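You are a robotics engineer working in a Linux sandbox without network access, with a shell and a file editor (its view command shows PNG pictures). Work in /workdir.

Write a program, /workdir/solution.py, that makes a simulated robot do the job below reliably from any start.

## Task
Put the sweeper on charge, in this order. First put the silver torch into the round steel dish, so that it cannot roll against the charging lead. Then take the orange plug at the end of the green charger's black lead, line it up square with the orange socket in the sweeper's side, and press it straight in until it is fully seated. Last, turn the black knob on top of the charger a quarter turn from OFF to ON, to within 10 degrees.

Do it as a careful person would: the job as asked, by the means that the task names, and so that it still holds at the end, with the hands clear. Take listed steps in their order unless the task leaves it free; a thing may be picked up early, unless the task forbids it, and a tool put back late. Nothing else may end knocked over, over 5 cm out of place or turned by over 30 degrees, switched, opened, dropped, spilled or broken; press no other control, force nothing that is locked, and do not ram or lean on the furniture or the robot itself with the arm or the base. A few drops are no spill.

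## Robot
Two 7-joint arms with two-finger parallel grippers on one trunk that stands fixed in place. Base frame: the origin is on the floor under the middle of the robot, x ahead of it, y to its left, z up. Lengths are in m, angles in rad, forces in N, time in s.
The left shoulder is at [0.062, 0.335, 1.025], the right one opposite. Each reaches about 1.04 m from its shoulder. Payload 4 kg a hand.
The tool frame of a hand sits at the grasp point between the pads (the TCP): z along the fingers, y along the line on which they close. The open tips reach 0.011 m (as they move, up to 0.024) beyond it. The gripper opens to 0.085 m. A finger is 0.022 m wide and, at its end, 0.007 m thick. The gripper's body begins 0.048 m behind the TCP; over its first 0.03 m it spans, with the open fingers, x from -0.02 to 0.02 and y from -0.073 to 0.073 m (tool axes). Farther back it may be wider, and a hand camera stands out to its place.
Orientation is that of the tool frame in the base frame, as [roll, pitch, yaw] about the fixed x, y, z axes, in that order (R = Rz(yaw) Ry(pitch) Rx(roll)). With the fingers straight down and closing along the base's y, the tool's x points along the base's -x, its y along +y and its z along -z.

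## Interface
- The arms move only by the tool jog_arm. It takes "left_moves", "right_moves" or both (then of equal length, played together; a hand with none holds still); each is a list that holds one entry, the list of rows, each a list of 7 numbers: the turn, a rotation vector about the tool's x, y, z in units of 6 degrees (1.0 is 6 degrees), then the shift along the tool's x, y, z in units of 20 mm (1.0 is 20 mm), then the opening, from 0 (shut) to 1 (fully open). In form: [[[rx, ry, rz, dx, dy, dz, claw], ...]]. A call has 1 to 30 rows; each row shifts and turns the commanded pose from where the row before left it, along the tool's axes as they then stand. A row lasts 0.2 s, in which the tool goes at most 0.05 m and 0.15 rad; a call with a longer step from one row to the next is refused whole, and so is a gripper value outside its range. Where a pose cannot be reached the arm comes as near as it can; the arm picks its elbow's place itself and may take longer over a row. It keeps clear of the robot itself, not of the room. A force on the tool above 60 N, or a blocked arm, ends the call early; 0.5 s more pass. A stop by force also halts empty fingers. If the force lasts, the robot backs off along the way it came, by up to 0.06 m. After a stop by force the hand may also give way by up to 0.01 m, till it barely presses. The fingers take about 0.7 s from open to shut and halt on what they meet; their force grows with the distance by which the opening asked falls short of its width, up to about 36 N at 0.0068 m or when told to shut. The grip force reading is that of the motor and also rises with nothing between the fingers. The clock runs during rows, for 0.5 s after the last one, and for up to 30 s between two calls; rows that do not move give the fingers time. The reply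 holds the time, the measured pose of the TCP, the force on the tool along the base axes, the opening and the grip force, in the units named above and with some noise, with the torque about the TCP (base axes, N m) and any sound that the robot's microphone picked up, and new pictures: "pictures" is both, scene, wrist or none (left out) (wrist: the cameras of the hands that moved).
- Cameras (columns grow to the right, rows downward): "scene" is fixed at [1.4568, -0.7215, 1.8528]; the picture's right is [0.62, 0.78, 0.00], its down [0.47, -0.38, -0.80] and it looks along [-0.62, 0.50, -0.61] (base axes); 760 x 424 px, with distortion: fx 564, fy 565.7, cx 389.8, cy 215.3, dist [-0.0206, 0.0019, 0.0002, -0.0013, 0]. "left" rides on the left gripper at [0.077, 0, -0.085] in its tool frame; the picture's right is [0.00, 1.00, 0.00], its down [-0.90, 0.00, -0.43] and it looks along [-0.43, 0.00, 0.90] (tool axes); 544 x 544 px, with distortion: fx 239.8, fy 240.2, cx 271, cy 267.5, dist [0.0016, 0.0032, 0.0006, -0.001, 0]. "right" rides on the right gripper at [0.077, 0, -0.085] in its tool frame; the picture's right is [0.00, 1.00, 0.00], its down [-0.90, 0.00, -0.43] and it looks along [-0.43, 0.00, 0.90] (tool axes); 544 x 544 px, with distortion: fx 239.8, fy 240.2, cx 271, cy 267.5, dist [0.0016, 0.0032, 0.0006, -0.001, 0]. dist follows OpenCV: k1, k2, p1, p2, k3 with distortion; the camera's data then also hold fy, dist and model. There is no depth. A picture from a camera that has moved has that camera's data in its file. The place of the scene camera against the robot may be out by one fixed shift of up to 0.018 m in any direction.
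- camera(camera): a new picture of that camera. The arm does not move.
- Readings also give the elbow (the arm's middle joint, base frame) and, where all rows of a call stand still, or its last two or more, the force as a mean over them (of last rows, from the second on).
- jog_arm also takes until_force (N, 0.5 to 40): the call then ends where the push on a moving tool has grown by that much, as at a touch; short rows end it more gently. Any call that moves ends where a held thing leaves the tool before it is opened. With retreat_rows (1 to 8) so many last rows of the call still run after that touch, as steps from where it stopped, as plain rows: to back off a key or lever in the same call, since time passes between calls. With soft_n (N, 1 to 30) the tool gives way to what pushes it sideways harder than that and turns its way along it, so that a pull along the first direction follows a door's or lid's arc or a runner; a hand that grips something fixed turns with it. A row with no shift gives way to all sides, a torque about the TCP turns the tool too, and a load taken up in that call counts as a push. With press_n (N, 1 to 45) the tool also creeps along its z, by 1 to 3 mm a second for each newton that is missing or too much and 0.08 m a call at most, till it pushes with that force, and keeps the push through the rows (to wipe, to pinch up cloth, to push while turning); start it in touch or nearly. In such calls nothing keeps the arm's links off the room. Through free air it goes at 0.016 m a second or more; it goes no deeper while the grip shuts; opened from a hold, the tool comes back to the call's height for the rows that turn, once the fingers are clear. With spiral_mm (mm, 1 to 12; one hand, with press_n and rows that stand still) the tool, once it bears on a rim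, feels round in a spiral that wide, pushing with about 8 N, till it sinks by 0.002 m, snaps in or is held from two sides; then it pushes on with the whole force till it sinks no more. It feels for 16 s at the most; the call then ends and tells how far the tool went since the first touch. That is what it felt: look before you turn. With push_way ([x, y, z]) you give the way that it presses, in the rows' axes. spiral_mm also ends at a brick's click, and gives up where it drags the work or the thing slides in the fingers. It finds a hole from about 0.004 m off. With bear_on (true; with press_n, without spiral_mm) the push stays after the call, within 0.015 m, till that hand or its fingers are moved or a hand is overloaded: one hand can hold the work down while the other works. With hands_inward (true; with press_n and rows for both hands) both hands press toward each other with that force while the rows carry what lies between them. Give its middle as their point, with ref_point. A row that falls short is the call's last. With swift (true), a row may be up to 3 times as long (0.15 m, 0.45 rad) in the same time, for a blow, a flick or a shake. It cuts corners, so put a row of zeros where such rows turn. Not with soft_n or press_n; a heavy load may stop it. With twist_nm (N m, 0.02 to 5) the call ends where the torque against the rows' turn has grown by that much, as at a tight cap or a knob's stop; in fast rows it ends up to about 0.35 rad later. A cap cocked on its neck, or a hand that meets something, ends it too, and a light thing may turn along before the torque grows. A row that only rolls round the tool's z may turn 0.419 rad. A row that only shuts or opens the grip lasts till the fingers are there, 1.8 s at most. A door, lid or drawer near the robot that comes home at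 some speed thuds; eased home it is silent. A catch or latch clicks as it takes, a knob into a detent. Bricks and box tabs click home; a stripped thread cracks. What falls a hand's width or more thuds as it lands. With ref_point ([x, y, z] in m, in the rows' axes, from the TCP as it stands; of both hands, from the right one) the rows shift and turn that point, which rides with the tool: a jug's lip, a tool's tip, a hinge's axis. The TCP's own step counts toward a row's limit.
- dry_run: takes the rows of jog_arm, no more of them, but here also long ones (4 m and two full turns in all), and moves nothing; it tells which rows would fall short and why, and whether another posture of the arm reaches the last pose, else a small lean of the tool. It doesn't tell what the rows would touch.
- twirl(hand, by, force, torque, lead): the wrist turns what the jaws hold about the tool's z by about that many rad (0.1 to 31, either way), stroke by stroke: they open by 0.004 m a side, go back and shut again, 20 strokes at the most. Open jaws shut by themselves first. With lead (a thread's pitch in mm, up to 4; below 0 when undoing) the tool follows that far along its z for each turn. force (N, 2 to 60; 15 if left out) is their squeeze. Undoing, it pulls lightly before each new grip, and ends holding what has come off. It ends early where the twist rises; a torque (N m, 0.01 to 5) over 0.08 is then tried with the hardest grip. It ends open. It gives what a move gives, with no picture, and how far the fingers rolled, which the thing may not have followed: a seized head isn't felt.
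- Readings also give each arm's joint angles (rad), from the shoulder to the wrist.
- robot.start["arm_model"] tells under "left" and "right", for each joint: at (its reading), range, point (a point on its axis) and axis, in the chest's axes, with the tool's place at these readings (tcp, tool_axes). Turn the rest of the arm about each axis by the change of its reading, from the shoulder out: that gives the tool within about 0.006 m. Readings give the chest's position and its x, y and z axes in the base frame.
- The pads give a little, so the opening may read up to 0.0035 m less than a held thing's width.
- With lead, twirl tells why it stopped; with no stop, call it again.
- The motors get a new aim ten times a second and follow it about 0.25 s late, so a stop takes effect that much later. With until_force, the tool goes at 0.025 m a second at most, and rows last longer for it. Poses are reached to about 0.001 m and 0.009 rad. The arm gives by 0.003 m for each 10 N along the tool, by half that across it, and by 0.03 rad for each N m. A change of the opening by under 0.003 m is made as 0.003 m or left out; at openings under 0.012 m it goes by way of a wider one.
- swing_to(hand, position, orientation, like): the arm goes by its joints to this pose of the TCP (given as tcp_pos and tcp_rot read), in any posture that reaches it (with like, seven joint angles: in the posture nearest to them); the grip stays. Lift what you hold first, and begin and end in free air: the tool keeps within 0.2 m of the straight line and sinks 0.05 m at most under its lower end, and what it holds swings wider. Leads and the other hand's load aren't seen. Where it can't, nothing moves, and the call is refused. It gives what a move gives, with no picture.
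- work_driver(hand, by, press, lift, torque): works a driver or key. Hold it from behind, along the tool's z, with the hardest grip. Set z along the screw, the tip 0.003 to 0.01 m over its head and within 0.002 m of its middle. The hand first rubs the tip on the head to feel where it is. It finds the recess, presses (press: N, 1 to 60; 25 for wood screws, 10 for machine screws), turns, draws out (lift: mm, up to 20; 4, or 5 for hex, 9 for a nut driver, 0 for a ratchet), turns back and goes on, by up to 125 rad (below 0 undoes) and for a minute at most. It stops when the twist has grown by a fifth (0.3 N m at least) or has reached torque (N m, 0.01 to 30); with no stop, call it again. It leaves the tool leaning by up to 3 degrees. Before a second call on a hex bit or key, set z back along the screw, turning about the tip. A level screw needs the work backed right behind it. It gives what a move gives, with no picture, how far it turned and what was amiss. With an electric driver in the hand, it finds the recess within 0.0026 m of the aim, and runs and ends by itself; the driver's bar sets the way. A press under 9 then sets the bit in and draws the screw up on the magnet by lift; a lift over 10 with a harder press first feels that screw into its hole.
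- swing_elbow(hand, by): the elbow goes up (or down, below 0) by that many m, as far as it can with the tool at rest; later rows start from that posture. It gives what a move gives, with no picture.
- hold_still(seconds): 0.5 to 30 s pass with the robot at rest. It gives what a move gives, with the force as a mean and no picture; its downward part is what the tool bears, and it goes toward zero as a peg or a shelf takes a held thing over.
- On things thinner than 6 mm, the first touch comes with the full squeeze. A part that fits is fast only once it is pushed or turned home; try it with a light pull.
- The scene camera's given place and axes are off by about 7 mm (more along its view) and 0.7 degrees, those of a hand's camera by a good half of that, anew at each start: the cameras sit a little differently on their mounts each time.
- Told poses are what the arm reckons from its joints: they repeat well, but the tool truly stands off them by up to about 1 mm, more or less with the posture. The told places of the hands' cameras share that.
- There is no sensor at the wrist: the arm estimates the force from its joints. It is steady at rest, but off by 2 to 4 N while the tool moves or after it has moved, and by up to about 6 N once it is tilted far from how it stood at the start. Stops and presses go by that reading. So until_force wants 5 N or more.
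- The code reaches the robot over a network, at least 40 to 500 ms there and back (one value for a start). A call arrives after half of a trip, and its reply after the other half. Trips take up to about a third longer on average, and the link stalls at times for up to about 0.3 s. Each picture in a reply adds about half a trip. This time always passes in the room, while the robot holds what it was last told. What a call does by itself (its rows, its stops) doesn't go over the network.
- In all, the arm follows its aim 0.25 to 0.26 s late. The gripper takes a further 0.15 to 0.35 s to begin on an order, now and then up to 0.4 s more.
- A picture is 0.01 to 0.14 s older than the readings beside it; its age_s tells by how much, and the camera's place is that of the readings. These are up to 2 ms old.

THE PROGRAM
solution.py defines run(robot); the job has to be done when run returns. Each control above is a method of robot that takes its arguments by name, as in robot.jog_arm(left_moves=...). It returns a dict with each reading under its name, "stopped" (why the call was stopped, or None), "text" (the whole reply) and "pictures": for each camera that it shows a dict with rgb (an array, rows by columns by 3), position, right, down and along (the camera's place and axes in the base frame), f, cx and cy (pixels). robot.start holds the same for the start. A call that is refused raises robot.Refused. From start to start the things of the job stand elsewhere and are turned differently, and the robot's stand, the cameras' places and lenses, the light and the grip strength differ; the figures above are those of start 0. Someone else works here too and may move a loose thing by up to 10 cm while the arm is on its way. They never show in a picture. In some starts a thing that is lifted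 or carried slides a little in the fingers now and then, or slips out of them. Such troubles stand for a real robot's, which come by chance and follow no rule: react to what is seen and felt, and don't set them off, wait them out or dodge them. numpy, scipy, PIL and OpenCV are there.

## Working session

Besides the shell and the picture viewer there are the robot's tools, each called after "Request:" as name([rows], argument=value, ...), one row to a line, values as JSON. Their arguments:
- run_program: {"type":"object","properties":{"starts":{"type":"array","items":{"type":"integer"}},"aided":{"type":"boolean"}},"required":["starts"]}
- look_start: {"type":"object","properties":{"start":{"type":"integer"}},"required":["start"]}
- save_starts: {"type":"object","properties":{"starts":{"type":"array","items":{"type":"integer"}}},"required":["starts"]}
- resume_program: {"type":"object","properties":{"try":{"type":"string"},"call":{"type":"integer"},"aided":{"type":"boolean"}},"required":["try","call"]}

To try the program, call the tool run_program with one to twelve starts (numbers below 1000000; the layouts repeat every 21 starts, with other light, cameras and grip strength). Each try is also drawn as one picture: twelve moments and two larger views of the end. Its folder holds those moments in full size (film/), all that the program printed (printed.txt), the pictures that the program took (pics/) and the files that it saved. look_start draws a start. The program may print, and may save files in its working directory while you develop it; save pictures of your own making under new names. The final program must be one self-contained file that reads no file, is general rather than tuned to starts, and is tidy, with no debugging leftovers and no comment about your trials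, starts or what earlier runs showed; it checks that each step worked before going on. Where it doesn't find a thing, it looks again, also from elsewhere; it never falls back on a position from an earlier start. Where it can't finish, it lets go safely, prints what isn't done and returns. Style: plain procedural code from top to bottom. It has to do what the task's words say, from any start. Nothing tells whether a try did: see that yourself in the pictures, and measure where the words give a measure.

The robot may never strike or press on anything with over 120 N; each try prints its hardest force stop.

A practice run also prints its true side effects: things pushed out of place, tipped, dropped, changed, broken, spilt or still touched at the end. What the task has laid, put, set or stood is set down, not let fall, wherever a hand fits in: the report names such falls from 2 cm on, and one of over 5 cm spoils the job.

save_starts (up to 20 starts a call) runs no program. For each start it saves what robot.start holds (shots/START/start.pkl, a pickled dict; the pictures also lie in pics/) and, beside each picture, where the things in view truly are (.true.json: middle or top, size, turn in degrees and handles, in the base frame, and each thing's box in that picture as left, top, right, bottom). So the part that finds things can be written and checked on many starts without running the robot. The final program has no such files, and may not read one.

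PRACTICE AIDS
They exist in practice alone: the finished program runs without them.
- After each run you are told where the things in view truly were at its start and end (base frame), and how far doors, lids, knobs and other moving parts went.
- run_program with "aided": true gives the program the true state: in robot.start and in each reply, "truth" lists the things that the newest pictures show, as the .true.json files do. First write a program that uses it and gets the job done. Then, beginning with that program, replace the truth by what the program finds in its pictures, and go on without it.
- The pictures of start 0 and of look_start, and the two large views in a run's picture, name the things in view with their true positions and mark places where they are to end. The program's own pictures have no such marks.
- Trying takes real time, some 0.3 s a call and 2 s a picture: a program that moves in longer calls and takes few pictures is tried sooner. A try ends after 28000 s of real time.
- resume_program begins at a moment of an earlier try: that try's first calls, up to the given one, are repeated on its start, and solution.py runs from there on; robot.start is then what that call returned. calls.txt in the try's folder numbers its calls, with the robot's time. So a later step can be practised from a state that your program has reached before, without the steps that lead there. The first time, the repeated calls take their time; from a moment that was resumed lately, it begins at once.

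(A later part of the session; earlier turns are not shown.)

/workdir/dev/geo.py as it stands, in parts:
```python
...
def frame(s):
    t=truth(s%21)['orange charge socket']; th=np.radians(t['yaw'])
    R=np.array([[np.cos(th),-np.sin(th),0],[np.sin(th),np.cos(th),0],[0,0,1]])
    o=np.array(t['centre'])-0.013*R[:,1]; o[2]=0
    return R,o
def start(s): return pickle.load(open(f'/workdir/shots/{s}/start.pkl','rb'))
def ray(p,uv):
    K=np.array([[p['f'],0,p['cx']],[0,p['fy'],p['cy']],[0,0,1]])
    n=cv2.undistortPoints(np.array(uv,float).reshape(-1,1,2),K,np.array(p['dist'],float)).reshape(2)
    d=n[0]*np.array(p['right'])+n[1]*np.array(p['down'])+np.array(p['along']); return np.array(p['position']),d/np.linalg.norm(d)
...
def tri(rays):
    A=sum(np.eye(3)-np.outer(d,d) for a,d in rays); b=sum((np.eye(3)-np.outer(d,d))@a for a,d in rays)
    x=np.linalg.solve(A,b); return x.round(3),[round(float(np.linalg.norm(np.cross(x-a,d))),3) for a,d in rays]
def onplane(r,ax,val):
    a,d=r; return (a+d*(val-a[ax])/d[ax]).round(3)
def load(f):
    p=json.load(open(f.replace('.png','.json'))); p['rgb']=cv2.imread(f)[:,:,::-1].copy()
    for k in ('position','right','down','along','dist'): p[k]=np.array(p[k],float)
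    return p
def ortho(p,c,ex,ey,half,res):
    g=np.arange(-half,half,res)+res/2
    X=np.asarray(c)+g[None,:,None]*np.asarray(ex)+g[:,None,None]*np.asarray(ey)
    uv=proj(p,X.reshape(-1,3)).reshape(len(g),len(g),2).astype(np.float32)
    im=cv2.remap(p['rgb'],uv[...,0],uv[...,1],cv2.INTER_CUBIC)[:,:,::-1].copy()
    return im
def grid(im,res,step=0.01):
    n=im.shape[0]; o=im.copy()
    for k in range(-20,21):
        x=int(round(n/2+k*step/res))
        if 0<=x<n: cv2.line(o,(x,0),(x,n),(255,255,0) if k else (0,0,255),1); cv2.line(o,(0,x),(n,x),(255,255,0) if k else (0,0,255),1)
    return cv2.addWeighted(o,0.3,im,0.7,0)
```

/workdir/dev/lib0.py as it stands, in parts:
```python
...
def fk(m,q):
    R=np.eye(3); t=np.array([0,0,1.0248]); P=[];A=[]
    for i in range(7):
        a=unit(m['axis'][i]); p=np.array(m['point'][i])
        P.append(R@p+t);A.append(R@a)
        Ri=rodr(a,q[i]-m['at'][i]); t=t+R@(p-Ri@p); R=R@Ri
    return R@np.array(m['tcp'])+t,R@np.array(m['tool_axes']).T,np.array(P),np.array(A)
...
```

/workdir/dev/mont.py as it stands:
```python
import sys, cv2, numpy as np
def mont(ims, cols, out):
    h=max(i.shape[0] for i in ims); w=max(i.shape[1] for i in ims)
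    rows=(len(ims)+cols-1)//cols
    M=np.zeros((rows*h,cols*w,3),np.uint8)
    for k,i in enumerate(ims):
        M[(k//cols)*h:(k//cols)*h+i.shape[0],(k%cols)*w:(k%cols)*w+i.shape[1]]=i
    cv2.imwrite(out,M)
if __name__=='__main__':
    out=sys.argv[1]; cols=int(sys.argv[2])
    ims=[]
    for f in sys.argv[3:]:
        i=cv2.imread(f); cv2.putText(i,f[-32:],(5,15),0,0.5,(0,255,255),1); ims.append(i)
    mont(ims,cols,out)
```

Request:
run_program(starts=[10], aided=true)

```text
start 10: the program ran to its end; ended at 46 s after 23 calls; force stops 0; side effects: none; picture: runs/005_start10/film.png
truly, at the start (base frame, m): torch middle [0.751, 0.45, 0.922], turned -176.0 degrees; steel parts dish middle [0.616, 0.627, 0.921], turned 11.0 degrees; orange charge plug middle [0.41, 0.515, 0.918], turned 0.0 degrees; orange charge socket middle [0.115, 0.638, 0.859], turned 0.0 degrees; charger switch middle [0.454, 0.105, 1.01], turned to 0.0 degrees (shut 0.0, open 90.0); blue horn button middle [0.107, 0.735, 1.155], slid to -0.0 (shut 0.0, open 0.004); charger cord middle [0.448, 0.34, 0.905]; sweeper key middle [0.06, 0.73, 1.165], turned 0.0 degrees; key switch middle [0.06, 0.73, 1.145], turned to 0.0 degrees (shut 0.0, open 60.0); left cab door middle [0.105, 0.64, 1.581], turned to 0.0 degrees (shut 0.0, open 100.0)
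truly, at the end (base frame, m): torch middle [0.751, 0.45, 0.922], turned -176.0 degrees; steel parts dish middle [0.616, 0.627, 0.921], turned 11.0 degrees; orange charge plug middle [0.41, 0.515, 0.918], turned 0.0 degrees; orange charge socket middle [0.115, 0.638, 0.859], turned 0.0 degrees; charger switch middle [0.454, 0.105, 1.01], turned to 0.0 degrees (shut 0.0, open 90.0); measuring jug middle [0.66, 0.13, 0.972], turned 100.0 degrees; charger cord middle [0.448, 0.34, 0.905]
truly, parts that move: charger switch turns from 0 (shut) to 90 (open) degrees: 0 at the start, 0 to 0 on the way, 0 at the end; blue horn button slides from 0 (shut) to 4 (open) mm: -0 at the start, -0 to -0 on the way, -0 at the end; key switch turns from 0 (shut) to 60 (open) degrees: 0 at the start, 0 to 0 on the way, 0 at the end; left cab door turns from 0 (shut) to 100 (open) degrees: 0 at the start, 0 to 0 on the way, 0 at the end
go right 2 err [-0.0004  0.0002  0.0001] 0.0052 q [-1.368, 0.389, -2.0, 1.6, 0.36, 1.696, 2.525] None t 1.0 F [-0.4, -1.7, 2.2] w 0.0851
swing [-2.3583 -1.7616 -0.14    2.3469  2.3272  2.012  -0.3085] None t 11.2
go right 1 err [ 0.     -0.0003  0.    ] 0.0 q [-1.363, 0.391, -1.993, 1.599, 0.358, 1.7, 2.527] None t 12.6 F [-0.4, -1.5, 1.2] w 0.0336
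go right 13 err [-0.0002  0.0007 -0.0015] 0.3546 q [-0.822, 0.843, -2.281, 1.604, 0.688, 2.049, 3.06] None t 15.5 F [-1.4, -0.7, 0.7] w 0.0336
go right 1 err [-0.0011  0.0009  0.0002] 0.0102 q [-0.824, 0.838, -2.286, 1.604, 0.689, 2.051, 3.061] None t 17.1 F [-1.3, -0.3, 0.5] w 0.0847
swing [-0.6114  0.4652 -0.5691  1.353   0.2214  0.9285  0.0585] None t 23.2
go left 2 err [ 0.0005 -0.0005  0.0004] 0.0043 q [-0.606, 0.501, -0.555, 1.463, 0.257, 0.792, 0.028] None t 24.1 F [0.4, -0.9, 4.7] w 0.0851
go left 6 err [-0.0007  0.0008  0.0007] 0.0046 q [-1.267, 0.353, -0.742, 1.82, 0.056, 0.518, 0.628] None t 26.0 F [-0.4, 1.7, 2.1] w 0.0851
go left 11 err [0.0006 0.0001 0.002 ] 0.0094 q [1.082, 1.436, 1.569, 2.079, -0.791, 0.246, -0.696] None t 30.1 F [-3.2, 2.7, 1.9] w 0.0851
go left 2 err [ 0.0019 -0.0009  0.0499] 0.0295 q [1.08, 1.435, 1.564, 2.079, -0.801, 0.243, -0.709] stopped in row 2 (left hand): the arm was blocked (forearm on something outside); the commanded pose is now the measured one t 31.1 F [-0.9, 0.9, 0.2] w 0.0851
go left 9 err [ 0.0005  0.0007 -0.0008] 0.0094 q [1.609, 1.426, 2.372, 2.147, -0.227, 0.806, -0.593] None t 33.6 F [-3.6, 2.2, -1.7] w 0.0851
go left 6 err [-0.0181 -0.0061 -0.0005] 0.0859 q [0.908, 1.494, 2.171, 1.367, -0.225, 1.482, -0.949] stopped in row 6 (left hand): the arm was blocked; the commanded pose is now the measured one t 35.5 F [-3.2, 3.5, -1.7] w 0.0851
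swing [-0.2274  0.8792  0.6014  1.2155 -1.5111  2.012   2.1736] None t 45.5
```

```bash
cd /workdir; ls runs/005_start10/pics/*.png | xargs -n1 basename | tr '\n' ' '; python3 dev/mont.py dev/m1.png 3 $(ls runs/005_start10/pics/*_left.png | tail -n +2 | sed -n '1p;2p;3p;5,10p')
```

```text
000_left.png 000_right.png 000_scene.png 004_left.png 006_left.png 008_left.png 011_left.png 015_left.png 017_left.png 021_left.png 023_left.png 026_left.png 029_left.png 
```

View /workdir/dev/m1.png

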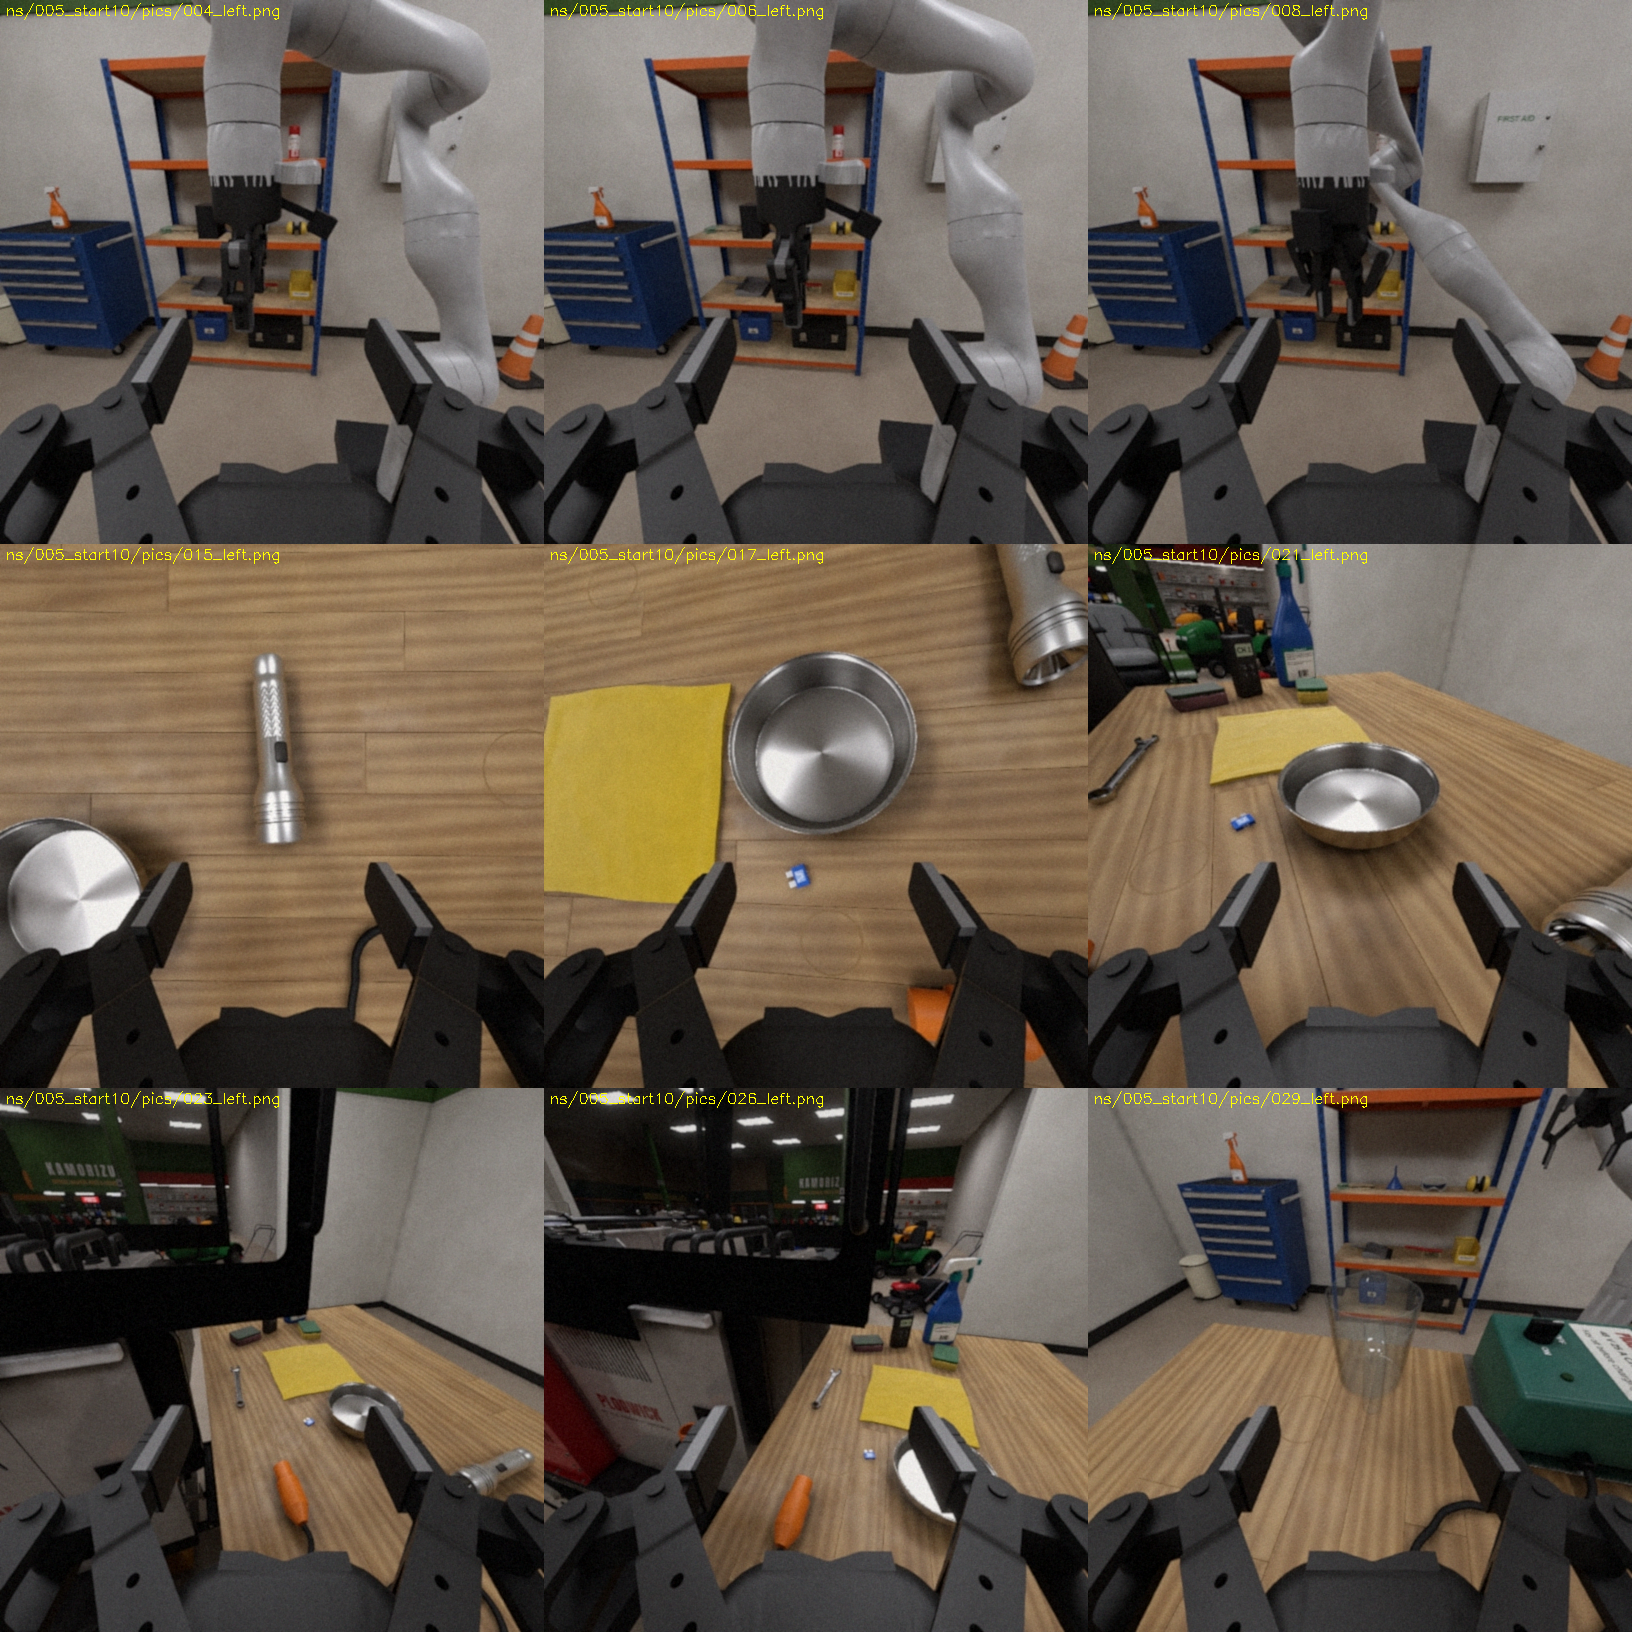

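```bash
cd /workdir/dev; python3 - <<'E'
from geo import *
from mont import mont
W,o=frame(10); d='/workdir/runs/005_start10/pics/'
w=lambda *p: W@np.array(p)+o
ims=[]
p=load(d+'006_left.png'); ims.append(grid(ortho(p,[0.33,-0.3,1.25],[-1,0,0],[0,0,-1],0.135,0.0005),0.0005,0.02))
a=np.radians(-176); h=np.array([np.cos(a),np.sin(a),0])
p=load(d+'015_left.png'); ims.append(grid(ortho(p,[0.751,0.45,0.92],h,-np.cross([0,0,1],h),0.0945,0.00035),0.00035))
p=load(d+'017_left.png'); ims.append(grid(ortho(p,[0.616,0.627,0.942],[1,0,0],[0,-1,0],0.0945,0.00035),0.00035))
ims.append(grid(ortho(p,[0.616,0.627,0.903],[1,0,0],[0,-1,0],0.0945,0.00035),0.00035))
p=load(d+'029_left.png'); ims.append(grid(ortho(p,w(0.339,-0.52,1.0),[-1,0,0],[0,0,-1],0.054,0.0002),0.0002))
ims.append(grid(ortho(p,w(0.545,-0.495,1.0),[-1,0,0],[0,0,-1],0.135,0.0005),0.0005,0.02))
mont(ims,3,'m1.png')
def pr(f,uv):
    a,dd=ray(load(d+f),uv); return W.T@(a-o),W.T@dd
print('corner',tri([pr('023_left.png',(306,1313-1088)),pr('026_left.png',(867-544,1328-1088))]))
print('handle',tri([pr('023_left.png',(317,1232-1088)),pr('026_left.png',(858-544,1232-1088))]))
print('glass corner',tri([pr('023_left.png',(282,1256-1088)),pr('026_left.png',(840-544,1256-1088))]))
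print(onplane(pr('026_left.png',(630-544,1305-1088)),1,0.02),onplane(pr('026_left.png',(600-544,1330-1088)),1,0.02))
E
```

```text
corner (array([0.364, 0.019, 1.149]), [0.0, 0.0])
handle (array([ 0.349, -0.025,  1.264]), [0.001, 0.001])
glass corner (array([0.323, 0.021, 1.235]), [0.0, 0.0])
[-0.047  0.02   1.139] [-0.157  0.02   1.076]
```

View /workdir/dev/m1.png

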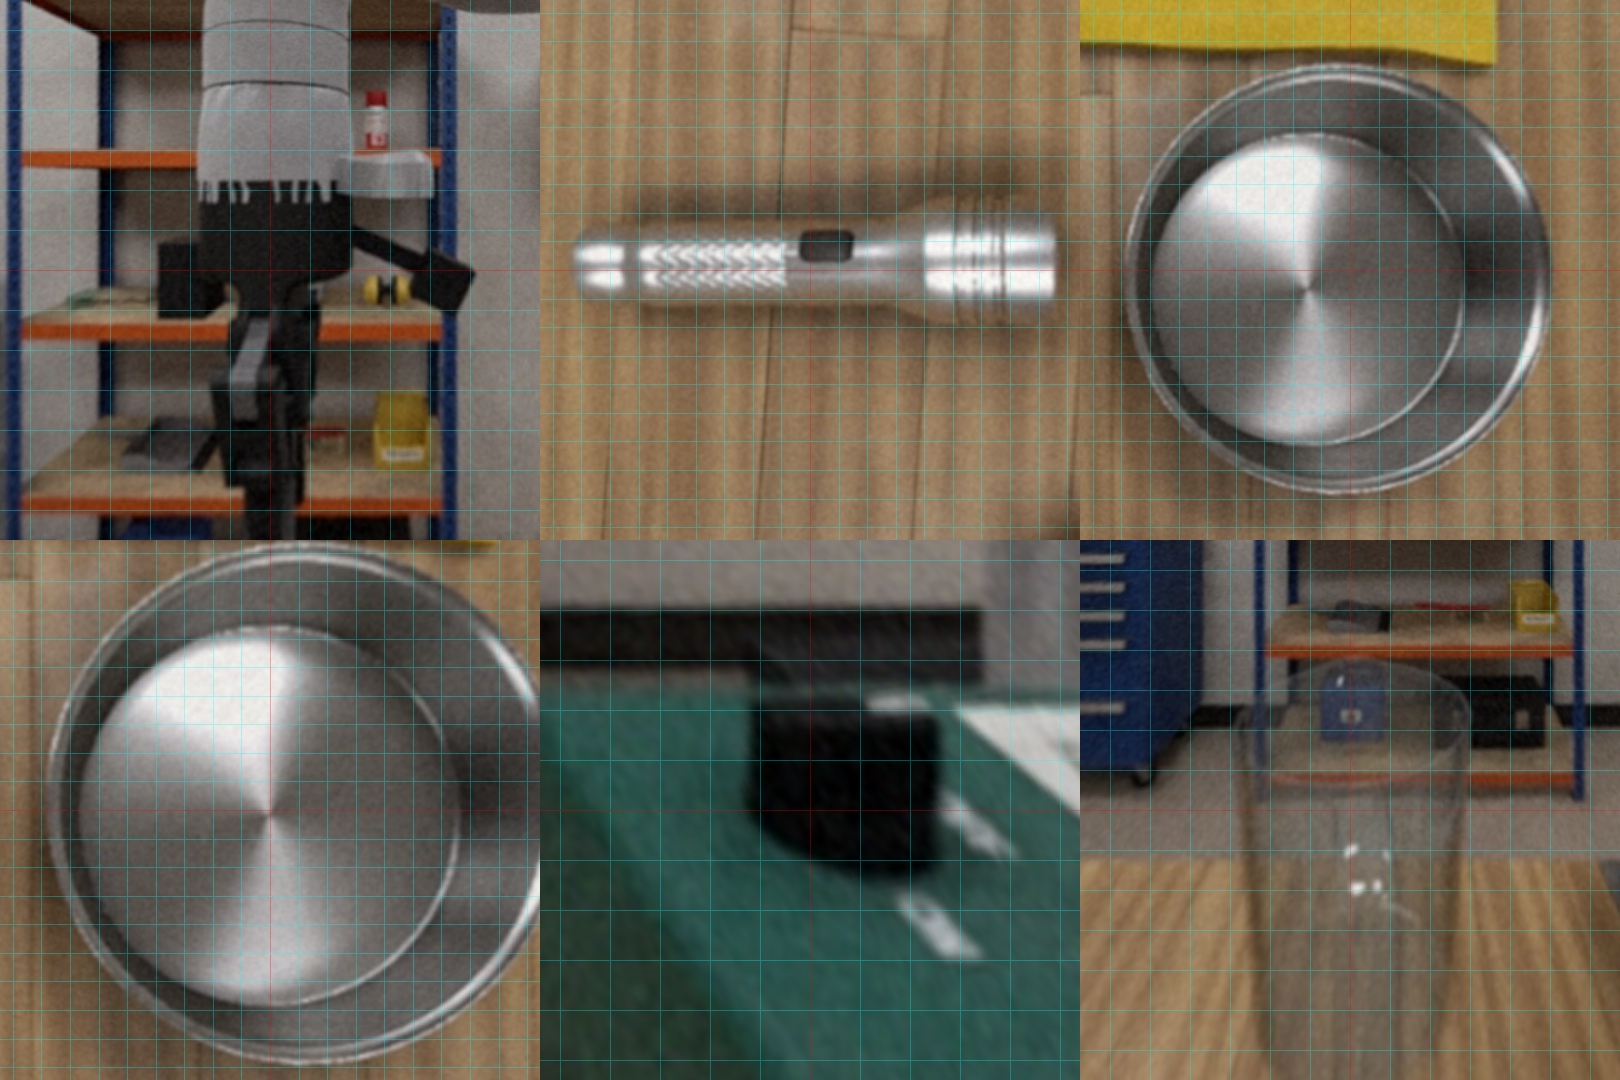

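```bash
cd /workdir/dev; cat > simik.py <<'E'
from lib0 import *
import geo
def track(m,q0,q1,wr=0.3,lam=1e-3,wj=np.ones(7)):
    p0,R0,_,_=fk(m,q0); p1,R1,_,_=fk(m,q1); rv=Rot.from_matrix(R0.T@R1).as_rotvec(); q=np.array(q0,float)
    for s in np.linspace(0,1,31)[1:]:
        p=p0+(p1-p0)*s; R=R0@Rot.from_rotvec(rv*s).as_matrix()
        for _ in range(30):
            t,Rq,P,A=fk(m,q); e=np.r_[p-t,wr*Rot.from_matrix(R@Rq.T).as_rotvec()]
            if np.linalg.norm(e)<1e-4: break
            J=np.vstack([np.cross(A,t-P).T,wr*A.T])*wj
            q=q+wj*(J.T@np.linalg.solve(J@J.T+lam*np.eye(6),e))
    return q
M=geo.start(10)['arm_model']['left']
seq=[[-0.6114,0.4652,-0.5691,1.353,0.2214,0.9285,0.0585],[-0.606,0.501,-0.555,1.463,0.257,0.792,0.028],[-1.267,0.353,-0.742,1.82,0.056,0.518,0.628],[1.082,1.436,1.569,2.079,-0.791,0.246,-0.696],[1.609,1.426,2.372,2.147,-0.227,0.806,-0.593],[0.908,1.494,2.171,1.367,-0.225,1.482,-0.949]]
seq2=[[0.801,0.927,0.07,0.607,0.639,1.585,-1.522],[0.808,0.963,0.068,0.859,0.667,1.36,-1.717],[0.206,0.567,-0.271,2.042,2.684,0.403,-2.681],[0.782,0.499,-0.038,2.142,1.478,0.96,-2.531],[0.632,0.476,0.01,2.463,1.871,0.897,-2.909],[-0.044,0.424,-0.38,1.777,0.396,0.922,-1.319]]
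for sq in (seq,seq2):
  for a,b in zip(sq,sq[1:]): print(np.array(b),'\n',track(M,a,b).round(3),'\n')
E
python3 simik.py
```

```text
[-0.606  0.501 -0.555  1.463  0.257  0.792  0.028] 
 [-0.601  0.499 -0.547  1.463  0.251  0.791  0.033] 

[-1.267  0.353 -0.742  1.82   0.056  0.518  0.628] 
 [-1.282  0.359 -0.764  1.819  0.079  0.519  0.607] 

[ 1.082  1.436  1.569  2.079 -0.791  0.246 -0.696] 
 [ 1.08   1.572  1.701  2.079 -1.14   0.4   -0.386] 

[ 1.609  1.426  2.372  2.147 -0.227  0.806 -0.593] 
 [ 1.602  1.434  2.381  2.147 -0.244  0.81  -0.574] 

[ 0.908  1.494  2.171  1.367 -0.225  1.482 -0.949] 
 [ 0.908  1.494  2.17   1.367 -0.224  1.482 -0.95 ] 

[ 0.808  0.963  0.068  0.859  0.667  1.36  -1.717] 
 [ 0.812  0.963  0.08   0.859  0.657  1.357 -1.713] 

[ 0.206  0.567 -0.271  2.042  2.684  0.403 -2.681] 
 [ 0.231  0.562 -0.236  2.043  2.717  0.395 -2.724] 

[ 0.782  0.499 -0.038  2.142  1.478  0.96  -2.531] 
 [ 0.767  0.5   -0.058  2.142  1.481  0.97  -2.532] 

[ 0.632  0.476  0.01   2.463  1.871  0.897 -2.909] 
 [ 0.636  0.476  0.016  2.463  1.871  0.894 -2.909] 

[-0.044  0.424 -0.38   1.777  0.396  0.922 -1.319] 
 [ 0.04   0.409 -0.262  1.78   0.334  0.905 -1.262] 
```

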